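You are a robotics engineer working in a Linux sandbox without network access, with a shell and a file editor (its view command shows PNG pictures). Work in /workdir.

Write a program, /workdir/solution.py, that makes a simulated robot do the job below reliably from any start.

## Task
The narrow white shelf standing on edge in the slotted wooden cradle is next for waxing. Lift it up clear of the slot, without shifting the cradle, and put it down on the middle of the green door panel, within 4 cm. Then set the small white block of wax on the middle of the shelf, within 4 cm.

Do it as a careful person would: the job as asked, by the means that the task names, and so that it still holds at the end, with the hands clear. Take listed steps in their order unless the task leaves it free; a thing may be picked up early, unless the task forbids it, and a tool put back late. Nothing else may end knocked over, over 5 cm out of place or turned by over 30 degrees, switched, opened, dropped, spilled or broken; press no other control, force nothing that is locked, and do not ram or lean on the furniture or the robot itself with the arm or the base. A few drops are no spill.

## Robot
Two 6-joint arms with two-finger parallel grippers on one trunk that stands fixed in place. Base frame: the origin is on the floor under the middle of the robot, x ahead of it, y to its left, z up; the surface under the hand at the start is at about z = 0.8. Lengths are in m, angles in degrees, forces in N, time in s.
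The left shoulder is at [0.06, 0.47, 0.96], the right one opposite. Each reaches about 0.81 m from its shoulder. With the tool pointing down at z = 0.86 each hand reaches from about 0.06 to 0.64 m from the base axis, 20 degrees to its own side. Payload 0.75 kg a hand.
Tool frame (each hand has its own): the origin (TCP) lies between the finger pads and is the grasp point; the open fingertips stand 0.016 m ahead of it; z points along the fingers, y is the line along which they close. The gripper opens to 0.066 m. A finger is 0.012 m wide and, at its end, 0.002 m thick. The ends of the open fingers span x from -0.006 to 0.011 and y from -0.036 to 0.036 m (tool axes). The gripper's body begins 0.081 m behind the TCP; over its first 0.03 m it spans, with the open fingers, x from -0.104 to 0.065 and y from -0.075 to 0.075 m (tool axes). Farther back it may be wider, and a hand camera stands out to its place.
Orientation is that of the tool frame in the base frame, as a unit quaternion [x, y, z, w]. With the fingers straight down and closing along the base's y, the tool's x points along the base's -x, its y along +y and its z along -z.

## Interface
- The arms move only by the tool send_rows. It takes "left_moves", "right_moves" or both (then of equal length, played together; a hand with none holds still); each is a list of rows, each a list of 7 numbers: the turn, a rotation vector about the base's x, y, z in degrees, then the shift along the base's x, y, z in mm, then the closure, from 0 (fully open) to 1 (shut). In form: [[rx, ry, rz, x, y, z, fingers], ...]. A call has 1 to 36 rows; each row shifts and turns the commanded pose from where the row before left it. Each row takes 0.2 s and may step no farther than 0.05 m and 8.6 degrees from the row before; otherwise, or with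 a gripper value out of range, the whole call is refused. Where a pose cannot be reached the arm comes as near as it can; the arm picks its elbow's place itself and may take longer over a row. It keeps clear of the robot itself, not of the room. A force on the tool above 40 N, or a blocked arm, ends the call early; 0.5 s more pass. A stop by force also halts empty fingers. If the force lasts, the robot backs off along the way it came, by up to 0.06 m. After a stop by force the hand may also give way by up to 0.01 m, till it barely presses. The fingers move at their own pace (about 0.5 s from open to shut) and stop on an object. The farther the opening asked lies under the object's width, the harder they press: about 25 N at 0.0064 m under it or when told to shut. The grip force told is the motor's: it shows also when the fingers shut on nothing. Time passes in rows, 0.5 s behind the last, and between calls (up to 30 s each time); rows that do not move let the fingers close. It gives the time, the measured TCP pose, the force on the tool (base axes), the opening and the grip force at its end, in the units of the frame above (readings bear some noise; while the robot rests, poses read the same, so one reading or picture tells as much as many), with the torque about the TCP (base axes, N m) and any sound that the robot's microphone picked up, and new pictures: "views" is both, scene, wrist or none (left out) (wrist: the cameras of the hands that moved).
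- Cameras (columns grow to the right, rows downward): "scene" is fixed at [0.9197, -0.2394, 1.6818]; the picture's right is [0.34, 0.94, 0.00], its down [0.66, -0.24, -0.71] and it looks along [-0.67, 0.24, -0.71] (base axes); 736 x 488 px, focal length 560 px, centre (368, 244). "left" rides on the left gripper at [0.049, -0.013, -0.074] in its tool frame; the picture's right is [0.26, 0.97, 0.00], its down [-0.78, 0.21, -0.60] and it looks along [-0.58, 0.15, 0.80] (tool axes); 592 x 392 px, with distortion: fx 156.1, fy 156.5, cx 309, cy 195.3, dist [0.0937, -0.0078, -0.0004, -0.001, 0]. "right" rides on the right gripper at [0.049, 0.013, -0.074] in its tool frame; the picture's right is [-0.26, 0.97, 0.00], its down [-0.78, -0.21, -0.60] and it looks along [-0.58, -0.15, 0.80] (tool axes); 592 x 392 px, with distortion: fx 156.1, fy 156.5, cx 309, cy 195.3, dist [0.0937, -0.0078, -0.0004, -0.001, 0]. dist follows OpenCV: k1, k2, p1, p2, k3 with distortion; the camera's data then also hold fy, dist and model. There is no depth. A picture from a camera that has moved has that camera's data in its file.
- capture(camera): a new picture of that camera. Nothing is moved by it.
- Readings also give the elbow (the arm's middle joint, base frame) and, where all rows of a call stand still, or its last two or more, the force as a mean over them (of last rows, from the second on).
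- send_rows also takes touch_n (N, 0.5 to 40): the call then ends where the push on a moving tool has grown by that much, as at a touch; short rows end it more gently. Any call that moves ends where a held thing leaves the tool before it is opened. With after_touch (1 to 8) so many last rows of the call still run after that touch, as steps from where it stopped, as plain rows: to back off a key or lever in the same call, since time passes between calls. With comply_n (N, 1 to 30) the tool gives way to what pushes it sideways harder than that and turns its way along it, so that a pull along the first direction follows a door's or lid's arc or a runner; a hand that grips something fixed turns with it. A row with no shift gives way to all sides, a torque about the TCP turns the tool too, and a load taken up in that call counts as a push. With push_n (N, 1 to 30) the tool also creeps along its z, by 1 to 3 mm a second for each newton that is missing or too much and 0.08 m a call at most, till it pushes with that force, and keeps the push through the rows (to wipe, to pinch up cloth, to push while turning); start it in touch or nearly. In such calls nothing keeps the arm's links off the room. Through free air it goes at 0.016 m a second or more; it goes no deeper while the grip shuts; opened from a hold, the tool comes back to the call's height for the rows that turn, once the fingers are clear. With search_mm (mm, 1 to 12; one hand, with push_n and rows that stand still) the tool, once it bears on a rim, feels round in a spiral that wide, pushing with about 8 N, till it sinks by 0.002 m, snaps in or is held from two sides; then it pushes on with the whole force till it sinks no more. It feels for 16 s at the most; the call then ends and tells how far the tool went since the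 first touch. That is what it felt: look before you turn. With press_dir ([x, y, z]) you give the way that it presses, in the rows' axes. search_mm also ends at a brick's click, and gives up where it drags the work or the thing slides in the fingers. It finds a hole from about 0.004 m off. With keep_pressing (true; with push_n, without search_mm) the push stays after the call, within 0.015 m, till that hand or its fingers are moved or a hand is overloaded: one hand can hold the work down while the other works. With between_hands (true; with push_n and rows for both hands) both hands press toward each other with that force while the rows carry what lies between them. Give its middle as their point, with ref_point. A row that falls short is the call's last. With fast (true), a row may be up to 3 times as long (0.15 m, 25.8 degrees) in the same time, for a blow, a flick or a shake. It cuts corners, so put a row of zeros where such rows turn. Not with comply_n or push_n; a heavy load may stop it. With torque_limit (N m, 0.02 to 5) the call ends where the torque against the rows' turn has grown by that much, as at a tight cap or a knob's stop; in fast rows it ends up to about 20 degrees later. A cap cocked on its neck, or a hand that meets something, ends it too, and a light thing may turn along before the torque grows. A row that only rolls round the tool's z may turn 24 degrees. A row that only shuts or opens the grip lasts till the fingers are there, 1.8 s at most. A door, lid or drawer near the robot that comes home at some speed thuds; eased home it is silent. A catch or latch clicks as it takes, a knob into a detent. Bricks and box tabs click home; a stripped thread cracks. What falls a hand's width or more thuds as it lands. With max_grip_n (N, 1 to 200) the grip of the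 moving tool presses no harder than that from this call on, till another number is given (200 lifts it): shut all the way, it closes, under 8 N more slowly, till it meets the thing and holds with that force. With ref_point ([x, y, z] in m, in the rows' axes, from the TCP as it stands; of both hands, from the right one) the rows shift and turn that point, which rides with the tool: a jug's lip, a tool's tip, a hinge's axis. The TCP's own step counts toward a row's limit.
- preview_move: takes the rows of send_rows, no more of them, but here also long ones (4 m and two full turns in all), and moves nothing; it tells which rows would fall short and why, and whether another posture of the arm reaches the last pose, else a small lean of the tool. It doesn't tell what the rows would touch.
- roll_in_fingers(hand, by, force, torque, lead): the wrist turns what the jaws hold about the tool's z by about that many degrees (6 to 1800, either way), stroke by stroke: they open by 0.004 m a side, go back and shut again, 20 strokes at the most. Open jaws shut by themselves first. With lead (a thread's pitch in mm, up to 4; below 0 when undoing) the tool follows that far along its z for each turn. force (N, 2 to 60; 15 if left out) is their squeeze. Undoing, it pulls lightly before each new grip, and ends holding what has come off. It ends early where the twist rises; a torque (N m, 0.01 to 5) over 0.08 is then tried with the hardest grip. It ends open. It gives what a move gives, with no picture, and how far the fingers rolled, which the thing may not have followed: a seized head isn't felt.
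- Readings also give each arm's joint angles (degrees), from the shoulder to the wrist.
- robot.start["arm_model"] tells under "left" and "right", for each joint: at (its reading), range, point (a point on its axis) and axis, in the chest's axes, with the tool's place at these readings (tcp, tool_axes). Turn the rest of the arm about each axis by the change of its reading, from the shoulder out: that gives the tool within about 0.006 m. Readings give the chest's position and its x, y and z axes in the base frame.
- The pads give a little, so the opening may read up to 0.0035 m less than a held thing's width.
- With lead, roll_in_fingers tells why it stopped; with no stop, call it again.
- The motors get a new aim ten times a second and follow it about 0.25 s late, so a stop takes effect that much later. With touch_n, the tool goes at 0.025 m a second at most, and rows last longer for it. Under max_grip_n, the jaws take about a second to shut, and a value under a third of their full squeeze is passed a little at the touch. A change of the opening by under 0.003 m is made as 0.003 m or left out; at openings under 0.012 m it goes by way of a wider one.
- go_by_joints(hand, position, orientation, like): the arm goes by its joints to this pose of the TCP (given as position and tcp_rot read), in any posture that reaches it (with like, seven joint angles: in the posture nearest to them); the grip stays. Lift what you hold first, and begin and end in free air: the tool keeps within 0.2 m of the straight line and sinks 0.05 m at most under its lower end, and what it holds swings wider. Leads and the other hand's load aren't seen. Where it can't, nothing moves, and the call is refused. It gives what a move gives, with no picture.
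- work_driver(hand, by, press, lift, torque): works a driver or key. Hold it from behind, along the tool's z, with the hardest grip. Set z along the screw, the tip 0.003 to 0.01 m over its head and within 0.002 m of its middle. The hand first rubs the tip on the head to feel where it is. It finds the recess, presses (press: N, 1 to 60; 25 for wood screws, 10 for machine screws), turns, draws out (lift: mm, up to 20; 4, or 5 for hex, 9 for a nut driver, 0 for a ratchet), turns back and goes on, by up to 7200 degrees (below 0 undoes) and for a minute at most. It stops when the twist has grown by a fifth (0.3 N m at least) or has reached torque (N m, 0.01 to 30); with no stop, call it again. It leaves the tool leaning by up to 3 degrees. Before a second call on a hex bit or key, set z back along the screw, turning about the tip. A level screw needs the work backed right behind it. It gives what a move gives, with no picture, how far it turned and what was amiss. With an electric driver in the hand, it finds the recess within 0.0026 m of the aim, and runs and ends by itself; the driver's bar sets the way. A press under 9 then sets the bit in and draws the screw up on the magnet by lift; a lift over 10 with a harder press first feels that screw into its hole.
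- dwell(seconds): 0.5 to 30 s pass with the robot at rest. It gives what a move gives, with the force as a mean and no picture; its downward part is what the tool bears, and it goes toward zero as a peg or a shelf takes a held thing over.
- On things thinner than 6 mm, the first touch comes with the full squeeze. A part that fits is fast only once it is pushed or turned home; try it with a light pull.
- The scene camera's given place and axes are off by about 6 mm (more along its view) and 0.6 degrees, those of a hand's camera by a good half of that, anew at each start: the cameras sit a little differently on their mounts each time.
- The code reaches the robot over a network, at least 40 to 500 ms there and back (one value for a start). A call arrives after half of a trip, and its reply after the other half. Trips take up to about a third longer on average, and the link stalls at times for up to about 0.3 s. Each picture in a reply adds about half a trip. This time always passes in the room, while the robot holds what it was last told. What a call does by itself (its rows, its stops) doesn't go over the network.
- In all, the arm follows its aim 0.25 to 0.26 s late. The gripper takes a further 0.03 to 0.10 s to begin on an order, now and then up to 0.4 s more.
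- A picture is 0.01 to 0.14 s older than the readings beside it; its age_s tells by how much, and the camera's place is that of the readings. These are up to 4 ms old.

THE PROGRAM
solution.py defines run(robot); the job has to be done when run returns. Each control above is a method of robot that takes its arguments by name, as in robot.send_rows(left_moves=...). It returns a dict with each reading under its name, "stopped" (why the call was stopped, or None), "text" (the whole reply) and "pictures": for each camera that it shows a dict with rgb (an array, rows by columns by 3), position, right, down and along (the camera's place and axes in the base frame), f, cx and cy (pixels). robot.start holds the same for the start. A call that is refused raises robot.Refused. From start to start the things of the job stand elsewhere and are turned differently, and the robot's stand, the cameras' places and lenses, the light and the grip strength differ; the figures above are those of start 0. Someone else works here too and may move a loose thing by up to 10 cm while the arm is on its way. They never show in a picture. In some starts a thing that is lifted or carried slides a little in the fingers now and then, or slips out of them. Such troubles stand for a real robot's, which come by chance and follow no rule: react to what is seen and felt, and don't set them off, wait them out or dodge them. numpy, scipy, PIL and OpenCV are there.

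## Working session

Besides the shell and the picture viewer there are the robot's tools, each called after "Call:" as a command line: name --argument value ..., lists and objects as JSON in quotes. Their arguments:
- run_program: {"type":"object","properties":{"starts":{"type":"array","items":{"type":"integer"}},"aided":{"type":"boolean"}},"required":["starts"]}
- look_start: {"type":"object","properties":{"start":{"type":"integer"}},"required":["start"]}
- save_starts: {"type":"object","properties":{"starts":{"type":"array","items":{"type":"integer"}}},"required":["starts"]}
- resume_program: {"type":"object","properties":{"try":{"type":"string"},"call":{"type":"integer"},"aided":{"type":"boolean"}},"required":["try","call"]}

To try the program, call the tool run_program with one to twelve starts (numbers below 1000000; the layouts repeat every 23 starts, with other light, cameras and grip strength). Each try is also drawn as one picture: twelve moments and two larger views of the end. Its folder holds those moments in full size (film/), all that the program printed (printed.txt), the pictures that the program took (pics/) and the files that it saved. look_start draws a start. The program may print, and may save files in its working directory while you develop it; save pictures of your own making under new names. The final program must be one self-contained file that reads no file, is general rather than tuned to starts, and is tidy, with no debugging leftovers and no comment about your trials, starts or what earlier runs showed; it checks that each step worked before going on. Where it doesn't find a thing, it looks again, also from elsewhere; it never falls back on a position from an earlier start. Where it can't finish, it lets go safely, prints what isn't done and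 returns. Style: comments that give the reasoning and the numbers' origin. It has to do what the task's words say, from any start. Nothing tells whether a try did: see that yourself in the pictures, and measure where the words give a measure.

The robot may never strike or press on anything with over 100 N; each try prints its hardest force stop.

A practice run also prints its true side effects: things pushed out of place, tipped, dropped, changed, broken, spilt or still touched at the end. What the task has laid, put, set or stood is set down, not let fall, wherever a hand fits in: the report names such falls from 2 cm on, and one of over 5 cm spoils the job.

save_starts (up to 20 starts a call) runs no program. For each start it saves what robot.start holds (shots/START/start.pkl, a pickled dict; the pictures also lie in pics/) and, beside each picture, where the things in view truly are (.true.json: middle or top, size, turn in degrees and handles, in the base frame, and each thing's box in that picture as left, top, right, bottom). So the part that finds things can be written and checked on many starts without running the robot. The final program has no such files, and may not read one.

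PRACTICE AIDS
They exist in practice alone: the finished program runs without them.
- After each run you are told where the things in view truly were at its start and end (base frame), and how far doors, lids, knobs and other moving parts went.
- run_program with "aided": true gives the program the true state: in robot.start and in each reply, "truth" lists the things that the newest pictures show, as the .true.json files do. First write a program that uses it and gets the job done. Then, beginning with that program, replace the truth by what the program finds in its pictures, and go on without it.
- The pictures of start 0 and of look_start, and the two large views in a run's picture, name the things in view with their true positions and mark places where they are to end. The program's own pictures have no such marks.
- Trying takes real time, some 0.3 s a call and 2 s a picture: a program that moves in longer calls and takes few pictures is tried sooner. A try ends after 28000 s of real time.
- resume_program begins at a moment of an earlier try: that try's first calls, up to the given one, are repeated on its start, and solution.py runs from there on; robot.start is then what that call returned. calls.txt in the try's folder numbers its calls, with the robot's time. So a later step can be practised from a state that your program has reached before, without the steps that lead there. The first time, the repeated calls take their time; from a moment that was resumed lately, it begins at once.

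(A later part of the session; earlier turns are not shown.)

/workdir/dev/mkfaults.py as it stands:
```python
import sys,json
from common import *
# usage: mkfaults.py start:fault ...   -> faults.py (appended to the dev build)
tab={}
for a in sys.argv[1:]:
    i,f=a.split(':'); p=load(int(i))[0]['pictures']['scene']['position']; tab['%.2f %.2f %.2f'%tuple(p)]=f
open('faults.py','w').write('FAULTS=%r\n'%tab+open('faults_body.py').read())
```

```bash
cd /workdir; cat dev/main.py | sed -n 420,1100p
```

```text
def track(views, box, hidden_by=(), least=0.5):
    """The box as it was, unless the views show it clearly better elsewhere: things get moved by 10 cm."""
    needed = max(1.25 * likeness(views, box, hidden_by), least)
    if needed > 0.9:
        return box
    found, score = find(views, box, around(box.centre, 0.12), 0.012, np.arange(-48, 49, 6), hidden_by)
    note("track", box, needed / 1.25, found, score)
    return found if score > needed else box


# ---------------------------------------------------------------- the arms

SHOULDER = {"left": np.array([0.06, 0.47, 0.96]), "right": np.array([0.06, -0.47, 0.96])}
# From the arm model: the links, and the wrist's distance behind the TCP. The arm is straight at
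# 0.606 m from shoulder to wrist; REACH leaves room for corrections.
UPPER_ARM, FOREARM, HAND, REACH = 0.306, 0.3, 0.2, 0.58
OPENING, FINGERTIP, TIP_AHEAD = 0.066, 0.012, 0.016
# On the way down the joints' friction alone reads as up to 9 N upward; more is a thing beneath.
BEARING = 11.0
# Points on the outside of the open gripper (tool axes): fingers, body and wrist.
HULL = np.array([[x, side * y, z] for side in (-1, 1) for xs, y, z in [
    ((-0.006, 0.011), 0.036, 0.016), ((-0.01, 0.012), 0.046, -0.008), ((-0.015, 0.014), 0.056, -0.032),
    ((-0.02, 0.016), 0.066, -0.056), ((-0.03, 0.02), 0.075, -0.081), ((-0.104, 0.065), 0.04, -0.081),
    ((-0.104, 0.065), 0.075, -0.111), ((-0.05, 0.05), 0.05, -0.2)] for x in xs])


class Unfinished(Exception):
    """The job can't go on."""


def posture_cost(name, position, axes):
    """0 for an easy pose; 1 for each centimetre out of reach and for each 10 degrees of awkward wrist."""
    arm = position - HAND * axes[:, 2] - SHOULDER[name]
    span = np.linalg.norm(arm)
    # The elbow is up, so the forearm dips below the line from shoulder to wrist.
    dip = np.arccos(min(1.0, (FOREARM ** 2 + span ** 2 - UPPER_ARM ** 2) / (2 * FOREARM * span)))
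    forearm = turn(bearing(arm) * UP) @ turn([0, np.degrees(np.arccos(arm[2] / span) + dip), 0])
    x, y, z = (forearm.T @ axes).T
    bend = np.degrees(np.arccos(np.clip(z[2], -1, 1)))
    roll = max(abs(bearing(z)), abs(bearing([-x[2], y[2]])))
    # The wrist's two rolls end at 175 degrees, and with a straight wrist they spin for the smallest turn.
    return max(0.0, span - REACH) / 0.01 + max(0.0, 20 - bend) / 10 + max(0.0, roll - 145) / 10


def clearance(position, axes, obstacles):
    return min(box.distance(position + HULL @ axes.T).min() for box in obstacles)


def pointing(direction, tilt):
    """Tool axes with the fingers tilted from straight down toward a compass direction, closing
    across it, and the camera behind them."""
    return turn(direction * UP) @ turn([0, 180 - tilt, 0])


def link(start, end):
    """A box round one of the arm's links."""
    along = (end - start) / np.linalg.norm(end - start)
    side = heading(bearing(along) + 90)
    return Box((start + end) / 2, np.column_stack([along, side, np.cross(along, side)]), [FOREARM + 0.06, 0.07, 0.07])


class Hand:
    """One arm. Poses are true ones, as far as its drift is known."""

    def __init__(self, robot, name):
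        self.robot, self.name = robot, name
        self.closure = 0.0
        self.forget_drift()
        self.read(robot.start)

    def forget_drift(self):
        """The drift holds only near the posture where it was seen."""
        self.drift = Drift(4, 3.5)

    def read(self, reply):
        self.told = np.array(reply[self.name + "_position"]), Rotation.from_quat(reply[self.name + "_tcp_rot"]).as_matrix()
        self.elbow = np.array(reply[self.name + "_elbow"])
        self.width = reply[self.name + "_width"]
        self.upthrust = reply[self.name + "_contact_force"][2]
        self.stopped = reply["stopped"]

    @property
    def pose(self):
        return self.told[0] + self.drift.shift, self.drift.twist @ self.told[1]

    @property
    def bulk(self):
        """Boxes round the fingers, the gripper's body, the housing that stands out from it, and the two links."""
        position, axes = self.told
        return [Box(position + axes @ [0, 0, -0.035], axes, [0.04, self.width + 0.04, 0.11]),
                Box(position + axes @ [0.01, 0, -0.15], axes, [0.11, 0.14, 0.15]),
                Box(position + axes @ [-0.085, 0, -0.125], axes, [0.09, 0.07, 0.09]),
                link(position - HAND * axes[:, 2], self.elbow), link(self.elbow, SHOULDER[self.name])]

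    def send(self, rows, **options):
        for first in range(0, len(rows), 36):
            part = [[float(value) for value in row] for row in rows[first:first + 36]]
            self.read(self.robot.send_rows(**{self.name + "_moves": part}, **options))
            if self.stopped:
                break

    def follow(self, poses, pace, **options):
        """Goes through the poses in straight lines at pace m a row; a degree counts as 5 mm."""
        rows, (here, facing) = [], self.pose
        for position, axes in poses:
            shift, twist = position - here, self.drift.twist.T @ rotvec(axes @ facing.T)
            count = int(max(np.linalg.norm(shift), 0.005 * np.linalg.norm(twist)) / pace) + 1
            rows += [[*twist / count, *shift * 1000 / count, self.closure]] * count
            here, facing = position, axes
        self.send(rows, **options)

    def miss(self, position, axes):
        """How far the hand is from a pose; a degree counts as 2 mm, as at the foot of a held shelf."""
        here, facing = self.pose
        return max(np.linalg.norm(position - here), 0.002 * np.linalg.norm(rotvec(axes @ facing.T)))

    def move(self, position, axes, pace=0.03, within=0.01, tries=4):
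        """The soft joints leave the hand up to 3 cm short, so what is missing is sent again."""
        for _ in range(tries):
            self.follow([(position, axes)], pace)
            if self.stopped or self.miss(position, axes) < within:
                break
        return self.miss(position, axes)

    def creep(self, position, axes, stride, within=0.003, slack=0.02):
        """Goes along a straight line near things. A joint that has to turn back starts some degrees late,
        which would swing the hand by centimetres; so each short step is aimed anew from where the hand is.
        In the last slack of the way it also ends where the hand bears on something."""
        start = self.pose[0]
        length = np.linalg.norm(position - start) + 1e-9
        way, done = (position - start) / length, 0.0
        for _ in range(int(1.5 * length / stride) + 6):
            self.follow([(start + min(done + stride, length) * way, axes)], 0.008)
            before, done = done, (self.pose[0] - start) @ way
            bears = self.upthrust > BEARING and done - before < stride / 2 and length - done < slack
            if self.stopped or bears or self.miss(position, axes) < within:
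                break
        return self.miss(position, axes)

    def travel(self, position, axes):
        """A long move through free air. Friction alone can stop it by force, so it is tried twice."""
        self.forget_drift()
        if self.move(position, axes) > 0.03 and self.move(position, axes) > 0.03:
            raise Unfinished(f"the {self.name} arm did not get to its place ({self.stopped or 'out of reach'})")

    def grip(self, width, rows=1):
        """Takes the fingers to this width (0: shut with full force), the more slowly the more rows."""
        start = 1 - self.width / OPENING if width > 0 else 1.0
        self.closure = 1 - width / OPENING
        steps = np.linspace(np.clip(start, 0, 1), self.closure, rows + 1)[1:]
        self.send([[0] * 6 + [closure] for closure in steps])

    def holds(self, width):
        """The pads give, so the opening reads up to 3.5 mm under the thing's width."""
        return self.closure == 1 and width - 0.006 < self.width < width + 0.004

    def look(self, screens=()):
        return View(self.robot.capture(camera=self.name)["pictures"][self.name], self.drift, screens, self.told)


# ---------------------------------------------------------------- plans

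# The shelf is taken by its faces at the middle of its upper edge, DEPTH down. The hand leans
# LEAN along the shelf, which brings the wrist nearer to the shoulder when the shelf is laid.
DEPTH, LEAN = 0.025, 25
SHELF_GRIP = np.array([0, BOARD.size[1] / 2 - DEPTH, 0]), turn([0, 0, -LEAN]) @ turn([90, 0, 0])
# The shelf's foot is set on the door with the shelf SLOPE from level: as flat as the gripper's
# body allows. The lower finger then lets its raised edge down.
# As that finger opens it takes the shelf SKID ahead with it.
SLOPE, SKID = 35, 0.02


def carried(box, grip):
    """The pose of a hand that has the box in this grip (its pose in the box's axes)."""
    return box.centre + box.axes @ grip[0], box.axes @ grip[1]


def held(box, grip, pose):
    """The box in this grip of a hand at this pose."""
    axes = pose[1] @ grip[1].T
    return box.at(pose[0] - axes @ grip[0], axes)


def grip_of(box, pose):
    return box.axes.T @ (pose[0] - box.centre), box.axes.T @ pose[1]


class Laying:
    """One way to lay the shelf on the door. Its foot points along ahead; side is +1 or -1 as the
    hand leans to the left or the right of that."""

    def __init__(self, door, direction, side):
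        self.direction, self.side = direction, side
        self.ahead = heading(direction)
        along = heading(direction + 90 * side)
        # Where it ends: on the middle, unless a corner would then come near the plate.
        self.flat = BOARD.at(door.centre + UP * (door.size[2] + BOARD.size[2]) / 2, turn((direction + 90) * UP))
        self.offset = np.clip(PLATE.centre[0] + PLATE.extent[0] + 0.02 - self.flat.centre[0] + self.flat.extent[0], 0, 0.015)
        self.flat.centre[0] += self.offset
        # Where it is let go: turned up about the far lower edge.
        foot = self.flat.centre + self.ahead * BOARD.size[1] / 2 - UP * BOARD.size[2] / 2
        raise_it = turn(SLOPE * np.cross(UP, self.ahead))
        axes = np.column_stack([along, -self.ahead, np.cross(along, -self.ahead)])
        self.sloped = BOARD.at(foot + raise_it @ (self.flat.centre - foot) - SKID * self.ahead, raise_it @ axes)

    def way_out(self, position, grip=SHELF_GRIP):
        """From where the fingers open: down till the lower one is just over the door, then back.
        Where the shelf has slid outward in the fingers, they start from higher up."""
        slid = max(0.0, grip[0][1] - SHELF_GRIP[0][1])
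        low = position - (0.01 + slid * np.sin(np.radians(SLOPE))) * UP
        return low, low - 0.05 * self.ahead + 0.004 * UP

    def cost(self, door, obstacles):
        position, axes = carried(self.sloped, SHELF_GRIP)
        stations = [position + 0.05 * UP, position, *self.way_out(position)]
        room = min(clearance(station, axes, obstacles) for station in stations)
        on_plate = max(0.0, PLATE.centre[0] + PLATE.extent[0] + 0.015 - self.flat.centre[0] + self.flat.extent[0])
        return (max(posture_cost("left", station, axes) for station in stations) + max(0.0, 0.015 - room) / 0.01
                + on_plate / 0.005 + self.offset / 0.03 + abs(wrap(self.flat.yaw - door.yaw, 180)) / 30)


def plan_laying(door, obstacles):
    """The shelf goes in line with the door, or as nearly as the left arm can. Its foot points away
    from the shoulder, and the hand turns by less than a half turn from where it takes the shelf."""
    away = bearing(door.centre - SHOULDER["left"])
    directions = door.yaw + 90 + np.arange(0, 360, 5)
    ways = [Laying(door, direction, side) for direction in directions if abs(wrap(direction - away)) < 80
            for side in (1, -1) if abs(wrap(direction + 90 * side - 90)) < 115]
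    return min(ways, key=lambda way: way.cost(door, obstacles))


def wax_grip_point(wax):
    """Level with its top if it lies flat, which leaves the fingertips 8 mm over the ground."""
    return wax.centre + UP * (max(0.024, wax.size[2] - 0.01) - wax.size[2] / 2)


def outward(name, position, tilt):
    """The easiest tool axes with this tilt: pointing away from the shoulder."""
    return pointing(bearing(position - SHOULDER[name]), tilt)


def easiest_hand(positions):
    """The hand that reaches all these positions with the least tilt, and its axes."""
    _, name, tilt = min((max(posture_cost(name, p, outward(name, positions[0], tilt)) for p in positions) + tilt / 40, name, tilt)
                        for name in SHOULDER for tilt in range(0, 45, 5))
    return name, outward(name, positions[0], tilt)


def plan_wax(wax, goal, obstacles, failed):
    """The hand, the direction and tilt of its fingers, and whether it reaches over the goal too.
    The same tilt serves to take and to set down, so that the wax stays level.
    failed lists hands and directions that were tried on the wax where it lies now."""
    position, over_goal = wax_grip_point(wax), goal + 0.085 * UP
    plans = []
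    for name, quarter, tilt in itertools.product(SHOULDER, range(4), range(0, 45, 5)):
        direction = wax.yaw + 90 * quarter
        swivel = abs(wrap(direction - bearing(position - SHOULDER[name])))
        if swivel > 120:
            continue
        axes = pointing(direction, tilt)
        taking = max(posture_cost(name, position + lift * UP, axes) for lift in (0, 0.06))
        setting = posture_cost(name, over_goal, outward(name, goal, tilt))
        reaches = setting < 0.5
        cramped = max(0.0, 0.015 - clearance(position, axes, obstacles)) / 0.003
        # Across its narrow side the fingers have 13 mm to spare, across the wide one 8 mm.
        cost = 2 * taking + cramped + (setting if reaches else 3) + tilt / 40 + 0.5 * (quarter % 2) + swivel / 200
        cost += sum(name == hand and abs(wrap(direction - tried)) < 45 for hand, tried in failed)
        plans.append((cost, name, direction, tilt, reaches))
    return min(plans)[1:]


# ---------------------------------------------------------------- the job

# Where the hands wait, at least 14 cm over the tallest thing: ahead of the shoulder, or swung in over the plate.
CLEAR_Z = 1.1
RESTS = {"left": np.array([[0.3, 0.46, CLEAR_Z], [0.14, 0.3, CLEAR_Z]]),
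         "right": np.array([[0.3, -0.46, CLEAR_Z], [0.14, -0.3, CLEAR_Z]])}
# Places from which they overlook the table; past its fingers a camera sees a strip 25 cm deep.
OVERLOOKS = [("left", np.array([0.28, 0.22, 1.07])), ("right", np.array([0.28, -0.12, 1.07])),
             ("left", np.array([0.42, 0.15, 1.07]))]
# The task allows 4 cm. What is measured as more than CENTRED off is put right, which leaves room
# for the error of the measurement and for a shift when the wax is set down.
ALLOWED, CENTRED = 0.04, 0.027


def find_held_shelf(views, expected):
    """The hand's drift and sliding in the fingers shift and turn it by more than one fit reaches."""
    guesses = [expected.at(expected.centre + expected.axes @ shift, expected.axes @ turn(angle * UP))
               for shift, angle in [([0, 0, 0], 0), ([0.025, 0, 0], 0), ([-0.025, 0, 0], 0), ([0, 0.02, 0], 0),
< truncated lines 292-390 >
...oard, around(self.door.centre, 0.13), 0.012, np.arange(0, 180, 5))
        note("flat", shelf, score)
        return shelf if score > 0.5 else None

    # ---- the shelf

    def take_shelf(self, shelf):
        """Lines the left hand up with the shelf and grips it. The light cradle would follow any
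        error, so the hand looks three times on its way down, and all looks are fitted together."""
        hand = self.left
        position, axes = carried(shelf, SHELF_GRIP)
        # From straight above and behind its near end, the strip shows in full against the wood.
        hand.travel(position + 0.13 * UP + 0.15 * shelf.axes[:, 0], axes)
        if apart(track([self.scene()], shelf, least=0.35).centre, shelf.centre) > 0.03:
            return False
        # A hand tells the shelf's lengthwise place less well than the scene camera, so it searches across it.
        window = around(shelf.centre, np.abs(shelf.axes[:2]) @ [0.001, 0, 0.05])
        views = [hand.look()]
        shelf, score = find_anew(views, shelf, window, 0.004, np.arange(-10, 11, 2), cradle_of(shelf), spread=SIDEWAYS)
        note("wrist shelf", shelf, score)
        if score < 0.3:
            return False
        shelf, = fit(views, [shelf], [SIDEWAYS], NARROW[1:], cradle_of(shelf))
        for height, least in ((0.06, 0.4), (0.012, 0.2)):   # close by, the hand's shadow dims the strip
            position, axes = carried(shelf, SHELF_GRIP)
            miss = hand.move(position + height * UP, axes, 0.02, 0.003, 6)
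            views.append(hand.look())
            shelf, = fit(views, [shelf], [SIDEWAYS], WIDE[1:], cradle_of(shelf))
            score = likeness(views[-1:], shelf, cradle_of(shelf))
            note("near shelf", shelf, score, miss, hand.drift.value)
            if miss > 0.008 or score < least:
                return False
        self.cradle = cradle_of(shelf)
        position, axes = carried(shelf, SHELF_GRIP)
        miss = hand.move(position, axes, 0.01, 0.0012, 6)
        note("at shelf", miss, (hand.pose[0] - position) * 1000)
        if miss > 0.01 or abs((hand.pose[0] - position) @ shelf.axes[:, 2]) > 0.004:
            return False
        hand.grip(0)
        return hand.holds(BOARD.size[2])

    def lift_shelf(self):
        """Draws the shelf straight up out of the slot, which is 42 mm deep, and then higher."""
        hand = self.left
        position, axes = hand.pose
        miss = hand.creep(position + 0.06 * UP, axes, 0.007, 0.006)
        note("lift", miss)
        if not hand.holds(BOARD.size[2]):
            return False
        if miss > 0.015:
            raise Unfinished("the shelf is stuck in its slot")
        hand.move(position + 0.12 * UP, axes, 0.015, 0.015)
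        return hand.holds(BOARD.size[2])

    def carry_shelf(self, way, grip):
        """Takes the shelf to 7 cm over the door. It turns about the vertical and about its length
        alone, so that neither end dips."""
        hand = self.left
        hand.forget_drift()
        for _ in range(3):   # friction alone can stop a long move by force
            start, facing = hand.pose
            end, axes = carried(way.sloped, grip)
            end = end + 0.07 * UP
            swing = wrap(way.sloped.yaw - held(BOARD, grip, hand.pose).yaw) * UP
            roll = rotvec(turn(-swing) @ axes @ facing.T)
            hand.follow([(start + s * (end - start), turn(s * swing) @ turn(s * roll) @ facing)
                         for s in (0.25, 0.5, 0.75, 1)], 0.02)
            if not hand.holds(BOARD.size[2]):
                return False
            if hand.miss(end, axes) < 0.02:
                break
        if hand.miss(end, axes) > 0.04:
            raise Unfinished("the left arm did not get the shelf over the door panel")
        return True

    def lower_shelf(self):
        """Carries the held shelf to the door and lays it down. Twice on the way down it measures
        where the shelf hangs, which takes in the hand's drift and any sliding in the fingers."""
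        hand, grip = self.left, SHELF_GRIP
        way, heights = None, []
        for _ in range(8):
            if not heights:
                way, heights = plan_laying(self.door, [PLATE, *self.cradle]), [0.02, -0.003]
                if not self.carry_shelf(way, grip):
                    return False
            views = self.views()
            board, score = find_held_shelf(views, held(BOARD, grip, hand.pose))
            if score > 0.4:
                grip = grip_of(board, hand.pose)
            door, self.door = self.door, track(views, self.door, [board])
            note("held", self.door, board, score, likeness(views, self.door, [board]), grip[0] * 1000, rotvec(grip[1] @ SHELF_GRIP[1].T))
            if apart(door.centre, self.door.centre) > 0.015:
                heights = []
                continue
            way = Laying(self.door, way.direction, way.side)
            position, axes = carried(way.sloped, grip)
            miss = hand.creep(position + heights.pop(0) * UP, axes, 0.015, 0.004)
            note("lower", miss)
            if not hand.holds(BOARD.size[2]):
                return False
            if not heights:
                break
        else:
            raise Unfinished("the door panel does not stay in one place")
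        # Opened slowly, the lower finger stays under the shelf and lets it down gently.
        hand.grip(OPENING, rows=12)
        position, axes = hand.pose
        low, out = way.way_out(position, grip)
        hand.creep(low, axes, 0.01, 0.004)
        hand.creep(out, axes, 0.012, 0.004, 0)
        hand.move(out + 0.14 * UP, axes, within=0.03)
        self.rest(hand)
        return True

    def back_off(self, hand):
        """Opens the fingers, draws them back the way they point, and goes up and away."""
        if hand.closure:
            hand.grip(OPENING)
        position, axes = hand.pose
        position = position - 0.04 * axes[:, 2] + 0.01 * UP
        hand.creep(position, axes, 0.02, 0.015)
        hand.move(position + 0.07 * UP, axes, within=0.03)
        self.rest(hand)

    def lay_shelf(self):
        views = self.watch()
        for _ in range(5):
            shelf = self.locate("shelf", self.find_standing_shelf, views)
            if not self.watching:
                self.watch()
            if self.take_shelf(shelf) and self.lift_shelf() and self.lower_shelf():
                return
            self.back_off(self.left)
            views = self.watch()
            # A shelf that slipped out is back in its slot, or lies on the door.
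            if self.find_lying_shelf(views):
                return
        raise Unfinished("the shelf could not be carried to the door panel")

    def measure_shelf(self):
        """Finds the shelf lying on the door, and the door under it. Gives the views."""
        views = self.watch()
        self.shelf = self.locate("shelf on the door panel", self.find_lying_shelf, views)
        self.door = track(views, self.door, [self.shelf])
        note("measured", self.door, self.shelf, apart(self.door.centre, self.shelf.centre), likeness(views, self.door, [self.shelf]))
        return views

    def push_shelf(self):
        """Slides the shelf toward the door's middle, lengthwise or across, whichever is farther off.
        The shut fingertips push on the middle of its side, 7 mm over the door."""
        shelf = self.shelf
        off = (self.door.centre - shelf.centre) @ shelf.axes[:, :2]
        k = np.abs(off).argmax()
        way, side = np.sign(off[k]) * shelf.axes[:, k], shelf.size[k] / 2 + FINGERTIP / 2
        start, end = shelf.centre - (side + 0.025) * way, shelf.centre - (side - abs(off[k])) * way
        name, axes = easiest_hand([start + 0.08 * UP, end])
        start, end = (tip - 0.001 * UP - TIP_AHEAD * axes[:, 2] for tip in (start, end))
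        hand = self.hands[name]
        self.go(hand, start + 0.07 * UP, axes)
        views = [hand.look()]
        fit(views, [self.door, shelf], [FIXED, FIXED], WIDE)
        note("draw", name, likeness(views, shelf), hand.drift.value)
        hand.grip(0)
        if hand.creep(start, axes, 0.015, slack=0.04) < 0.006:
            miss = hand.creep(end, axes, 0.01, slack=0)
            note("pushed", miss)
            hand.creep(end - 0.012 * way, axes, 0.012, 0.005, 0)
        hand.creep(hand.pose[0] + 0.04 * UP, axes, 0.02, 0.015)
        self.back_off(hand)

    # ---- the wax

    def find_wax(self, views):
        """The wax on the shelf, else on the door or the table. Once dropped it may lie on any side."""
        shelf, door = self.shelf, self.door
        fit(views, [shelf], [FIXED], WIDE)
        for view in views:
            view.mark_plain(shelf)
        # The hands reach 0.64 m from the base; the white pots stand beyond that.
        grounds = [(shelf.top, "plain", 0.2, lambda c: shelf.covers(c, -0.01)),
                   (TABLE_Z, "white", 0.55, lambda c: ~door.covers(c, 0.01) & ~shelf.covers(c, 0.015) & (np.hypot(*c.T[:2]) < 0.64)),
                   (door.top, "white", 0.45, lambda c: door.covers(c, 0.01) & ~shelf.covers(c, 0.015))]
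        for height, colour, least, allowed in grounds:
            found = []
            for order, handicap in (([0, 1, 2], 0), ([0, 2, 1], 0.08), ([1, 2, 0], 0.08)):
                box = Box([0, 0, height + WAX_SIZE[order[2]] / 2], LEVEL, WAX_SIZE[order], colour)
                wax, score = find(views, box, BENCH, 0.006, np.arange(0, 180, 15), [shelf, *self.cradle[:1]], allowed)
                found.append((score - handicap, wax))
            note("wax", colour, found)
            score, wax = max(found, key=lambda pair: pair[0])
            if score > least:
                return wax
        return None

    def take_wax(self, hand, wax, direction, tilt):
        """Nears the wax along the fingers, where the camera keeps it in view, and grips it. Gives how high
        the hand reads over the wax's foot, or None where the wax is no longer there or slips out."""
        swivel, views = direction - wax.yaw, []

        def grip_pose(back):
            axes = pointing(wax.yaw + swivel, tilt)
            return wax_grip_point(wax) - back * axes[:, 2], axes

        # How far back the hand looks, how far off the wax may then be, and the least likeness.
        for back, leeway, least in ((0.11, 0.04, 0.4), (0.06, 0.02, 0.35), (0.03, 0.012, 0.3)):
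            if not views:
                self.go(hand, *grip_pose(back))
            elif hand.creep(*grip_pose(back), 0.025, 0.004, 0) > 0.012:
                return None
            views.append(hand.look())
            finder = find_anew if len(views) == 1 else find
            if wax.colour == "plain":   # here the shelf tells the drift, and the edges are fainter
                fit(views, [self.shelf], [FIXED], WIDE)
                views[-1].mark_plain(self.shelf)
                finder, least = find, 0.6 * least
            wax, score = finder(views[-1:], wax, around(wax.centre, leeway), leeway / 10, np.arange(-20, 21, 5), self.cradle)
            note("wrist wax", back, wax, score)
            if score < least:
                return None
            if len(views) > 1:
                wax, = fit(views, [wax], [ON_TABLE], WIDE[2:], self.cradle)
            note("   fitted", wax, likeness(views[-1:], wax), hand.drift.value)
        miss = hand.creep(*grip_pose(0), 0.012)
        note("at wax", miss)
        if miss > 0.01:
            return None
        hand.grip(0)
        width = wax.size[0 if abs(wrap(swivel, 180)) > 45 else 1] + 0.002
        if not hand.holds(width):
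            return None
        self.wax, (position, axes) = None, hand.pose
        height = hand.told[0][2] - wax.top + wax.size[2]
        hand.creep(position + 0.02 * UP, axes, 0.01, 0.008)
        hand.move(position + 0.11 * UP, axes, 0.02, 0.02)
        return height if hand.holds(width) else None

    @staticmethod
    def set_down_wax(hand, position, tilt):
        """position is the TCP's. The fingers open only when the wax stands."""
        axes, width = outward(hand.name, position, tilt), hand.width
        hand.travel(position + 0.085 * UP, axes)
        for height, stride in ((0.025, 0.025), (-0.002, 0.01)):
            if hand.holds(width):
                miss = hand.creep(position + height * UP, axes, stride, 0.004)
                note("set", miss, hand.upthrust)
        if hand.holds(width) and miss > 0.02:
            raise Unfinished("the wax could not be lowered to its place")

    def handover_place(self, hand, wax, tilt, obstacles):
        """A free place on the table for the other hand to take the wax from: as near to the shelf as
        this hand gets, and between the wax and the door, where the table is known to be."""
        places = [np.array([x, y, TABLE_Z]) for x in np.linspace(wax.centre[0], self.door.centre[0], 5)
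                  for y in np.linspace(wax.centre[1], self.door.centre[1], 30)]
        for place in sorted(places, key=lambda p: apart(p, self.shelf.centre)):
            axes = outward(hand.name, place, tilt)
            if (min(box.distance(place) for box in obstacles) > 0.06 and clearance(place + 0.024 * UP, axes, obstacles) > 0.015
                    and posture_cost(hand.name, place + 0.085 * UP, axes) < 0.5):
                return place
        raise Unfinished("neither arm reaches both the wax and the shelf")

    def move_wax(self):
        wax, goal = self.wax, np.array([*self.shelf.centre[:2], self.shelf.top])
        obstacles = [PLATE, *self.cradle] + [box for box in (self.door, self.shelf) if box.top > wax.top - wax.size[2] + 0.005]
        failed = [grip for place, grip in self.grips if apart(place, wax.centre) < 0.015]
        name, direction, tilt, reaches = plan_wax(wax, goal, obstacles, failed)
        self.grips.append((wax.centre, (name, direction)))
        note("plan", name, direction, tilt, reaches)
        hand = self.hands[name]
        if not reaches:
            goal = self.handover_place(hand, wax, tilt, obstacles)
        height = self.take_wax(hand, wax, direction, tilt)
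        if height is not None:
            self.set_down_wax(hand, goal + height * UP, tilt)
        self.back_off(hand)

    # ---- the whole

    def shelf_within(self, distance):
        return self.shelf is not None and apart(self.shelf.centre, self.door.centre) < distance

    def wax_within(self, distance):
        return self.wax is not None and self.wax.colour == "plain" and apart(self.wax.centre, self.shelf.centre) < distance

    def do(self):
        self.door = self.locate("door panel", self.find_door, [self.scene(self.robot.start)])
        self.lay_shelf()
        pushes, grips = 4, 7
        while True:   # each round first checks what the one before has done
            views = self.measure_shelf()
            if pushes and not self.shelf_within(CENTRED):
                pushes -= 1
                self.push_shelf()
```

```bash
cd /workdir; sed -n 705,815p dev/main.py; echo ......; sed -n 1095,1140p dev/main.py; echo ....; cat dev/tail.py; cat dev/build.sh
```

```text
def find_held_shelf(views, expected):
    """The hand's drift and sliding in the fingers shift and turn it by more than one fit reaches."""
    guesses = [expected.at(expected.centre + expected.axes @ shift, expected.axes @ turn(angle * UP))
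               for shift, angle in [([0, 0, 0], 0), ([0.025, 0, 0], 0), ([-0.025, 0, 0], 0), ([0, 0.02, 0], 0),
                                    ([0, -0.02, 0], 0), ([0, 0, 0], 12), ([0, 0, 0], -12)]]
    boards = [fit(views, [guess], [IN_HAND], WIDE[1:])[0] for guess in guesses]
    note("   guesses", [likeness(views, board) for board in boards])
    return max(((board, likeness(views, board)) for board in boards), key=lambda pair: pair[1])


class Job:
    def __init__(self, robot):
        self.robot = robot
        self.hands = {name: Hand(robot, name) for name in SHOULDER}
        self.left, self.right = self.hands.values()
        self.scene_drift = Drift(6, 0.6)
        self.watching = False   # whether the right hand is at its lookout over the door
        self.door = None
        self.cradle = []
        self.shelf = None       # once it lies on the door
        self.wax = None         # as last seen, while it is not in a hand
        self.grips = []         # where and how a hand has gone for the wax

    # ---- looking

    def scene(self, reply=None):
        reply = reply or self.robot.capture(camera="scene")
        return View(reply["pictures"]["scene"], self.scene_drift, [PLATE, *self.left.bulk, *self.right.bulk])

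    def views(self):
        return [self.scene(), self.right.look(self.left.bulk)] if self.watching else [self.scene()]

    def go(self, hand, position, axes):
        self.watching &= hand is not self.right
        hand.travel(position, axes)

    def rest(self, hand):
        """Takes the hand to the resting place that is farther from the scene camera's line of sight."""
        camera = self.robot.start["pictures"]["scene"]
        position = max(RESTS[hand.name], key=lambda p: np.linalg.norm(np.cross(p - camera["position"], camera["along"])))
        self.go(hand, position, outward(hand.name, position, 0))

    def watch(self):
        """Gives fresh views of the door. The right hand looks from beside and above, clear of its own
        fingers and of the shelf's way; on arriving, it learns its drift from the door and what is on it."""
        if self.watching:
            return self.views()
        position = self.door.centre + [0.05, -0.22, 0.27]
        z = self.door.centre - [0.03, 0, 0] - position
        y = np.cross(z, [-1, 0, 0])
        axes = np.column_stack([np.cross(y, z), y, z])
        self.right.travel(position, axes / np.linalg.norm(axes, axis=0))
        self.watching = True
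        views = self.views()
        boards = [track(views[:1], self.shelf)] if self.shelf else []
        self.door = track(views[:1], self.door, boards)
        if self.scene_drift.settled:
            fit(views, [self.door, *boards], [FIXED] + [ON_TABLE] * len(boards), WIDE)
        else:
            # The two cameras first disagree by up to 2 cm, enough to take one edge for another.
            # So each finds the door by itself, and only then do they share out the difference.
            door, = fit(views[1:], [self.door], [ON_TABLE], WIDE)
            self.scene_drift.set(np.concatenate([(door.centre - self.door.centre) * 1000, np.zeros(3)]))
            self.door, = fit(views, [door], [ON_TABLE], NARROW[2:] * 2)
        note("watch", self.door, [likeness([v], self.door, boards) for v in views], self.scene_drift.value, self.right.drift.value)
        for view in views:
            view.drift.settle()
        return views

    def locate(self, name, finder, views):
        """Gives what finder finds in the views. Failing that, it looks again with the hands out of
        the way, and then from above with each of them."""
        found = finder(views)
        if not found:
            for hand in self.hands.values():
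                self.rest(hand)
            found = finder([self.scene()])
        for side, position in OVERLOOKS:
            if not found:
                hand = self.hands[side]
                self.go(hand, position, pointing(0, 10))
                found = finder([hand.look()]) or finder([self.scene()])
                self.rest(hand)
        if not found:
            raise Unfinished(f"the {name} can't be found")
        return found

    @staticmethod
    def find_door(views):
        door, score = find(views, DOOR, BENCH, 0.015, np.arange(0, 180, 6))
        note("door", door, score)
        return door if score > 0.4 else None

    @staticmethod
    def find_standing_shelf(views):
        # Its faces take on the colour of the wood round them, so only about half its edges show.
        shelf, score = find(views, STANDING, BENCH, 0.01, np.arange(0, 180, 4))
        note("shelf", shelf, score)
        return shelf if score > 0.33 else None

    def find_lying_shelf(self, views):
        board = BOARD.at(self.door.centre + UP * (self.door.size[2] + BOARD.size[2]) / 2)
        shelf, score = find(views, board, around(self.door.centre, 0.13), 0.012, np.arange(0, 180, 5))
        note("flat", shelf, score)
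        return shelf if score > 0.5 else None

    # ---- the shelf

    def take_shelf(self, shelf):
......
        pushes, grips = 4, 7
        while True:   # each round first checks what the one before has done
            views = self.measure_shelf()
            if pushes and not self.shelf_within(CENTRED):
                pushes -= 1
                self.push_shelf()
                continue
            if not self.shelf_within(ALLOWED):
                raise Unfinished("the shelf could not be pushed to the middle of the door panel")
            self.wax = self.locate("wax", self.find_wax, views)
            if self.wax_within(CENTRED) or not grips:
                return
            grips -= 1
            self.move_wax()

    def let_go(self):
        """Lowers what a hand still holds till it bears on something, opens slowly and clears away."""
        for hand in self.hands.values():
            position, axes = hand.pose
            if hand.closure and hand.width > 0.008:
                hand.creep(np.array([*position[:2], TABLE_Z + 0.02]), axes, 0.008, slack=1.0)
                hand.grip(OPENING, rows=12)
            if hand.pose[0][2] < CLEAR_Z - 0.06:
                self.back_off(hand)


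def note(*things):
    pass


def run(robot):
    job = Job(robot)
    for step in (job.do, job.let_go):
        try:
            step()
        except (Unfinished, robot.Refused) as reason:
            print(f"Stopped: {reason}.")
    if not job.shelf_within(ALLOWED):
        print("Not done: the shelf is not on the middle of the door panel.")
    if not job.wax_within(ALLOWED):
        print("Not done: the wax is not on the middle of the shelf.")
....


# ======== development harness
import pickle, sys, time, traceback
_out = []
TRACE = ()
def _fmt(x):
    if isinstance(x, Box):
        tilt = np.degrees(np.arcsin(np.clip(x.axes[2, :2], -1, 1)))
        return "<%.3f %.3f %.3f y%.1f t%.1f,%.1f>" % (*x.centre, x.yaw, *tilt)
    if isinstance(x, np.ndarray): return "[" + " ".join("%.1f" % v for v in x.ravel()) + "]"
    if isinstance(x, (float, np.floating)): return "%.4g" % x
    if isinstance(x, (list, tuple)): return "(" + ", ".join(map(_fmt, x)) + ")"
    return str(x)
def note(*things):
    _out.append(" ".join(map(_fmt, things)))
class _Proxy:
    def __init__(s, robot):
        s.r = robot; s.start = robot.start; s.Refused = robot.Refused; s.log = [("start", robot.start)]; s.n = 0; s.th = {}
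    def _call(s, name, kw):
        f = sys._getframe(2); names = []
        while f and len(names) < 12: names.append(f.f_code.co_name); f = f.f_back
        tag = next((n for n in names if n not in ("send", "follow", "move", "travel", "grip", "look", "views", "creep", "scene", "go")), "")
        if name == "send_rows" and tag in TRACE: kw["views"] = "scene"
        r = getattr(s.r, name)(**kw); s.n += 1; s.log.append((tag, dict(r, call=kw)))
        if r.get("stopped"): note("  !! STOP", s.n, tag, r["stopped"])
        if r.get("pictures") and "truth" in r:
            new = {t["name"]: (*t["centre"], t.get("yaw"), t.get("tilt")) for t in r["truth"] if t["name"] in ("narrow shelf", "small door", "wax block", "edging cradle") and "centre" in t}
            ch = {k: v for k, v in new.items() if s.th.get(k) != v}; s.th.update(new)
            if ch: _out.append("      T%d %s" % (s.n, " ".join("%s%s" % (k.split()[k != "wax block"], list(v)) for k, v in ch.items())))
        if name == "send_rows":
            h = "left" if "left_moves" in kw else "right"
            _out.append("        #%d %s %s t%.0f p%s w%.4f F%s" % (s.n, tag, h, r["t"], r[h + "_position"], r[h + "_width"], r[h + "_contact_force"]))
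        return r
    def __getattr__(s, name): return lambda **kw: s._call(name, kw)
_run = run
def run(robot):
    p = _Proxy(robot)
    try: _run(p)
    except Exception:
        note(traceback.format_exc()); print("EXCEPTION")
    finally:
        open("my.txt", "w").write("\n".join(_out) + "\n"); pickle.dump(p.log, open("log.pkl", "wb"))
cd /workdir/dev; cat main.py tail.py > ../solution.py
if [ $# -gt 0 ]; then python3 mkfaults.py "$@" && cat faults.py >> ../solution.py; fi
python3 -c "import ast;ast.parse(open('/workdir/solution.py').read())"
```

```bash
cd /workdir; ls; ls runs; cat dev/faults_body.py; cat dev/summ.py; cat dev/replay.py; cat dev/common.py; cat dev/t15.py; nproc
```

```text
dev
pics
runs
shots
solution.py
start0
tab.py
003_start4
004_start1
004_start4
005_start0
005_start12
005_start13
005_start18
005_start19
005_start2
005_start3
005_start6
006_start18
006_start2
007_start1
007_start13
007_start21
007_start3
008_start21
008_start3
009_start0
009_start10
009_start12
009_start14
009_start15
009_start18
009_start22
009_start4
009_start5
009_start6
009_start7
009_start9
010_start1
010_start11
010_start16
010_start17
010_start19
010_start2
010_start20
010_start23
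010_start24
010_start25
010_start6
010_start8
011_start1
011_start17
011_start20
011_start26
011_start27
011_start28
011_start29
011_start30
011_start31
011_start32
011_start33
011_start9
_run2 = run
def run(robot):
    faults = FAULTS.get('%.2f %.2f %.2f' % tuple(robot.start['pictures']['scene']['position']), '').split(',')
    note("FAULT", faults); G = globals(); st = {}
    def once(k, n=1):
        st[k] = st.get(k, 0) + 1
        return st[k] <= n
    for f in faults:
        k, *arg = f.split('='); arg = [float(x) for x in arg[0].split('/')] if arg else []
        if k == 'lay':   # lay the shelf off the middle: ahead, along (cm)
            oi = Laying.__init__; ol = Job.lower_shelf
            def init(s, door, d, side, oi=oi, arg=arg):
                oi(s, door, d, side)
                if st.get('laying'): s.sloped.centre += (arg[0] * s.ahead + arg[1] * heading(d + 90)) / 100
            def low(s, ol=ol):
                st['laying'] = 1; r = ol(s); st['laying'] = 0; return r
            Laying.__init__ = init; Job.lower_shelf = low
        if k == 'set':   # set the wax off the middle (cm, base axes)
            o = Job.set_down_wax
            Job.set_down_wax = staticmethod(lambda h, p, t, *a, o=o, arg=arg: o(h, p + (np.array([*arg, 0]) / 100 if once('set') else 0), t, *a))
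        if k == 'drop':  # open the fingers at this share of the way, this high (cm)
            o = Job.set_down_wax
            def sd(h, p, t, *a, o=o, arg=arg):
                if not once('drop'): return o(h, p, t, *a)
                q, R = h.pose; q = q + arg[0] * (p - q); q[2] = p[2] + arg[1] / 100
                h.move(q, turn(arg[2] * R[:, 0]) @ R if len(arg) > 2 else R); h.grip(OPENING)
            Job.set_down_wax = staticmethod(sd)
        if k == 'blind':  # the scene camera finds nothing at first
            o = Job.locate
            def loc(s, name, finder, views, o=o):
                def f2(v):
                    r = finder(v); note("  look", name, len(v), bool(v[0].fingers), r)
                    return r if v[0].fingers and not once('b' + name, int(arg[0])) or st.get('done' + name) else None
                try: return o(s, name, f2, views)
                except Unfinished: return finder([s.scene()])
                finally: st['done' + name] = 1
            Job.locate = loc
        if k == 'hand':
            o = plan_wax
            G['plan_wax'] = lambda *a, o=o: (*o(*a)[:3], False) if once('hand') else o(*a)
        if k == 'door':
            o = Job.lift_shelf
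            def lf(s, o=o, arg=arg):
                if once('door'): s.door = s.door.moved(np.array([arg[0] * 10, arg[1] * 10, 0, 0, 0, arg[2]]))
                return o(s)
            Job.lift_shelf = lf
        if k == 'slip':
            o = Job.lift_shelf
            def lf(s, o=o, arg=arg):
                if not once('slip'): return o(s)
                p, R = s.left.pose; s.left.creep(p + arg[0] / 100 * UP, R, .007, .006); s.left.grip(0.03); s.left.creep(p + .07 * UP, R, .01, .006); s.left.grip(0)
                return s.left.holds(BOARD.size[2])
            Job.lift_shelf = lf
        if k == 'quit':
            n = ['carry_shelf', 'take_wax'][int(arg[0])]; o = getattr(Job, n)
            def q(s, *a, o=o): o(s, *a); raise Unfinished("test")
            setattr(Job, n, q)
    _run2(robot)
import sys,re,glob,os,pickle,numpy as np
for run in sys.argv[1:]:
    L=open(run+'/my.txt').read().split('\n'); o=[]
    for l in L:
        t=re.sub(r'<[^>]*>','',l).split()
        if not t: continue
        f=lambda x:'%.2f'%float(x.strip('(),'))
        if t[0]=='door': o.append('D'+f(t[1]))
        elif t[0]=='watch': o.append('W'+f(t[1])+'/'+f(t[2]))
        elif t[0]=='shelf': o.append('S'+f(t[-1]))
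        elif t[:2]==['wrist','shelf']: o.append('s'+f(t[-1]))
        elif t[:2]==['near','shelf']: o.append('n'+f(t[2]))
        elif t[0]=='held': o.append('H'+f(t[1])+'/'+f(t[2])+'/y'+t[4])
        elif t[0]=='flat': o.append('F'+f(t[-1]))
        elif t[0]=='measured': o.append('M%.0f/'%(float(t[1])*1000)+f(t[2]))
        elif t[0]=='wax': o.append('X'+t[1][0]+'/'.join(f(x) for x in re.findall(r'\((-?[\d.e-]+),',l)))
        elif t[:2]==['wrist','wax']: o.append('w'+f(t[-1]))
        elif t[0]=='plan': o.append('['+t[1][0]+t[3]+']')
        elif t[0]=='!!': o.append('STOP')
        elif t[0]=='draw': o.append('DRAW')
        elif t[0]=='Traceback': o.append('EXC')
    fz=max((float(m.group(1)),l.split()[0]+l.split()[1]) for l in L for m in [re.search(r'F\[.*, (.*)\]',l)] if m)
    print(os.path.basename(run),' '.join(o),'Fz',fz,open(run+'/printed.txt').read().strip())
# replays a logged run up to a call, so that Job can be driven offline while its calls match the log
from t1 import *
import main
class Done(Exception): pass
class Fake:
    Refused=KeyError
    def __init__(s,run): s.log=pickle.load(open(f'/workdir/runs/{run}/log.pkl','rb')); s.start=s.log[0][1]
def state(run,tag,nth=0,cam='scene'):
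    """Job with the hands as they were at the nth picture of this tag; gives job, views, truth."""
    r=Fake(run); J=Job(r); th={}; k=0
    for i,(t,x) in enumerate(r.log):
        for q in x.get('truth',[]): th[q['name']]=q
        if 'call' in x and 'left_position' in x:
            for h in J.hands.values():
                if h.name+'_moves' in x['call']: h.read(x)
        if t==tag and cam in x.get('pictures',{}) and 'left_position' not in x:
            if k==nth:
                V=[J.scene(x)] if cam=='scene' else [View(x['pictures'][cam],J.hands[cam].drift,(),J.hands[cam].told)]
                y=r.log[i+1][1] if i+1<len(r.log) else {}
                if cam=='scene' and 'right' in y.get('pictures',{}) and 'left_position' not in y:
                    V.append(View(y['pictures']['right'],J.right.drift,J.left.bulk,J.right.told))
                    for q in y.get('truth',[]): th[q['name']]=q
                return J,V,th
            k+=1
    return None,None,None
import json,pickle,numpy as np,cv2
def load(i):
    s=pickle.load(open(f'/workdir/shots/{i}/start.pkl','rb'))
    th={}
    for c in ('scene','left','right'):
        for t in json.load(open(f'/workdir/shots/{i}/pics/000_{c}.true.json'))['things']: th.setdefault(t['name'],t)
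    return s,th
def ray(p,u,v):
    d=p['along']+p['right']*(u-p['cx'])/p['f']+p['down']*(v-p['cy'])/p['f']
    return p['position'],d/np.linalg.norm(d)
def tri(obs):
    A=np.zeros((3,3));b=np.zeros(3)
    for i,u,v in obs:
        o,d=ray(load(i)[0]['pictures']['scene'],u,v)
        M=np.eye(3)-np.outer(d,d);A+=M;b+=M@o
    return np.linalg.solve(A,b)
def logpics(run):
    log=pickle.load(open(f'/workdir/runs/{run}/log.pkl','rb'))
    out=[];th={};last=None
    for tag,r in log:
        for t in r.get('truth',[]): th[t['name']]=t
        if 'left_position' in r: last=r
        for c,p in r.get('pictures',{}).items(): out.append((tag,c,p,dict(th),last))
    return out
def montage(ims,path,cols=3,labels=None):
    h=max(i.shape[0] for i in ims);w=max(i.shape[1] for i in ims)
    M=np.zeros((h*((len(ims)+cols-1)//cols),w*cols,3),np.uint8)
    for k,i in enumerate(ims):
        i=np.ascontiguousarray(i).copy()
        if i.ndim==2: i=np.dstack([i]*3)
        if labels: cv2.putText(i,str(labels[k]),(4,16),0,.55,(255,0,0),2)
        M[k//cols*h:k//cols*h+i.shape[0],k%cols*w:k%cols*w+i.shape[1]]=i
    cv2.imwrite(path,M[...,::-1])
from replay import *
import glob,os
for run in ['009_start6','009_start18','009_start10','009_start4']:
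    for mode in (0,1,2,3):
        o=run[4:].ljust(8)+str(mode)
        J,V,th=state(run,'watch',0)
        r=Fake(run); J0=Job(r); J0.scene_drift=J.scene_drift; door=J0.find_door([J0.scene(r.start)])
        door=track(V[:1],door)
        if mode==0: d,=fit(V,[door],[ON_TABLE],WIDE)
        elif mode==1:
            fit(V[1:],[door],[FIXED],WIDE); o+=' %.2f'%likeness(V[1:],door); d,=fit(V,[door],[ON_TABLE],NARROW[2:]*6)
        elif mode==2:
            d,=fit(V[1:],[door],[ON_TABLE],WIDE); o+=' %.2f'%likeness(V[1:],d)
            J.scene_drift.set(np.r_[(d.centre-door.centre)*1000,0,0,0]); d,=fit(V,[d],[ON_TABLE],NARROW[2:]*2)
        else:
            fit(V[1:],[door],[FIXED],WIDE); o+=' %.2f'%likeness(V[1:],door); d,=fit(V,[door],[ON_TABLE],(4,3,2.5,2.5))
        T=tbox(th['small door']); S=tbox(th['narrow shelf']); J.scene_drift.settle(); s,sc=find(V[:1],STANDING,BENCH,.01,np.arange(0,180,4))
        o+=f' | door {(d.centre-T.centre)[:2]*1000} {likeness(V[:1],d):.2f} {likeness(V[1:],d):.2f} shelf {(s.centre-S.centre)[:2]*1000} {sc:.2f}  {J.scene_drift.value} {J.right.drift.value}'
        print(o,flush=True)
2
```

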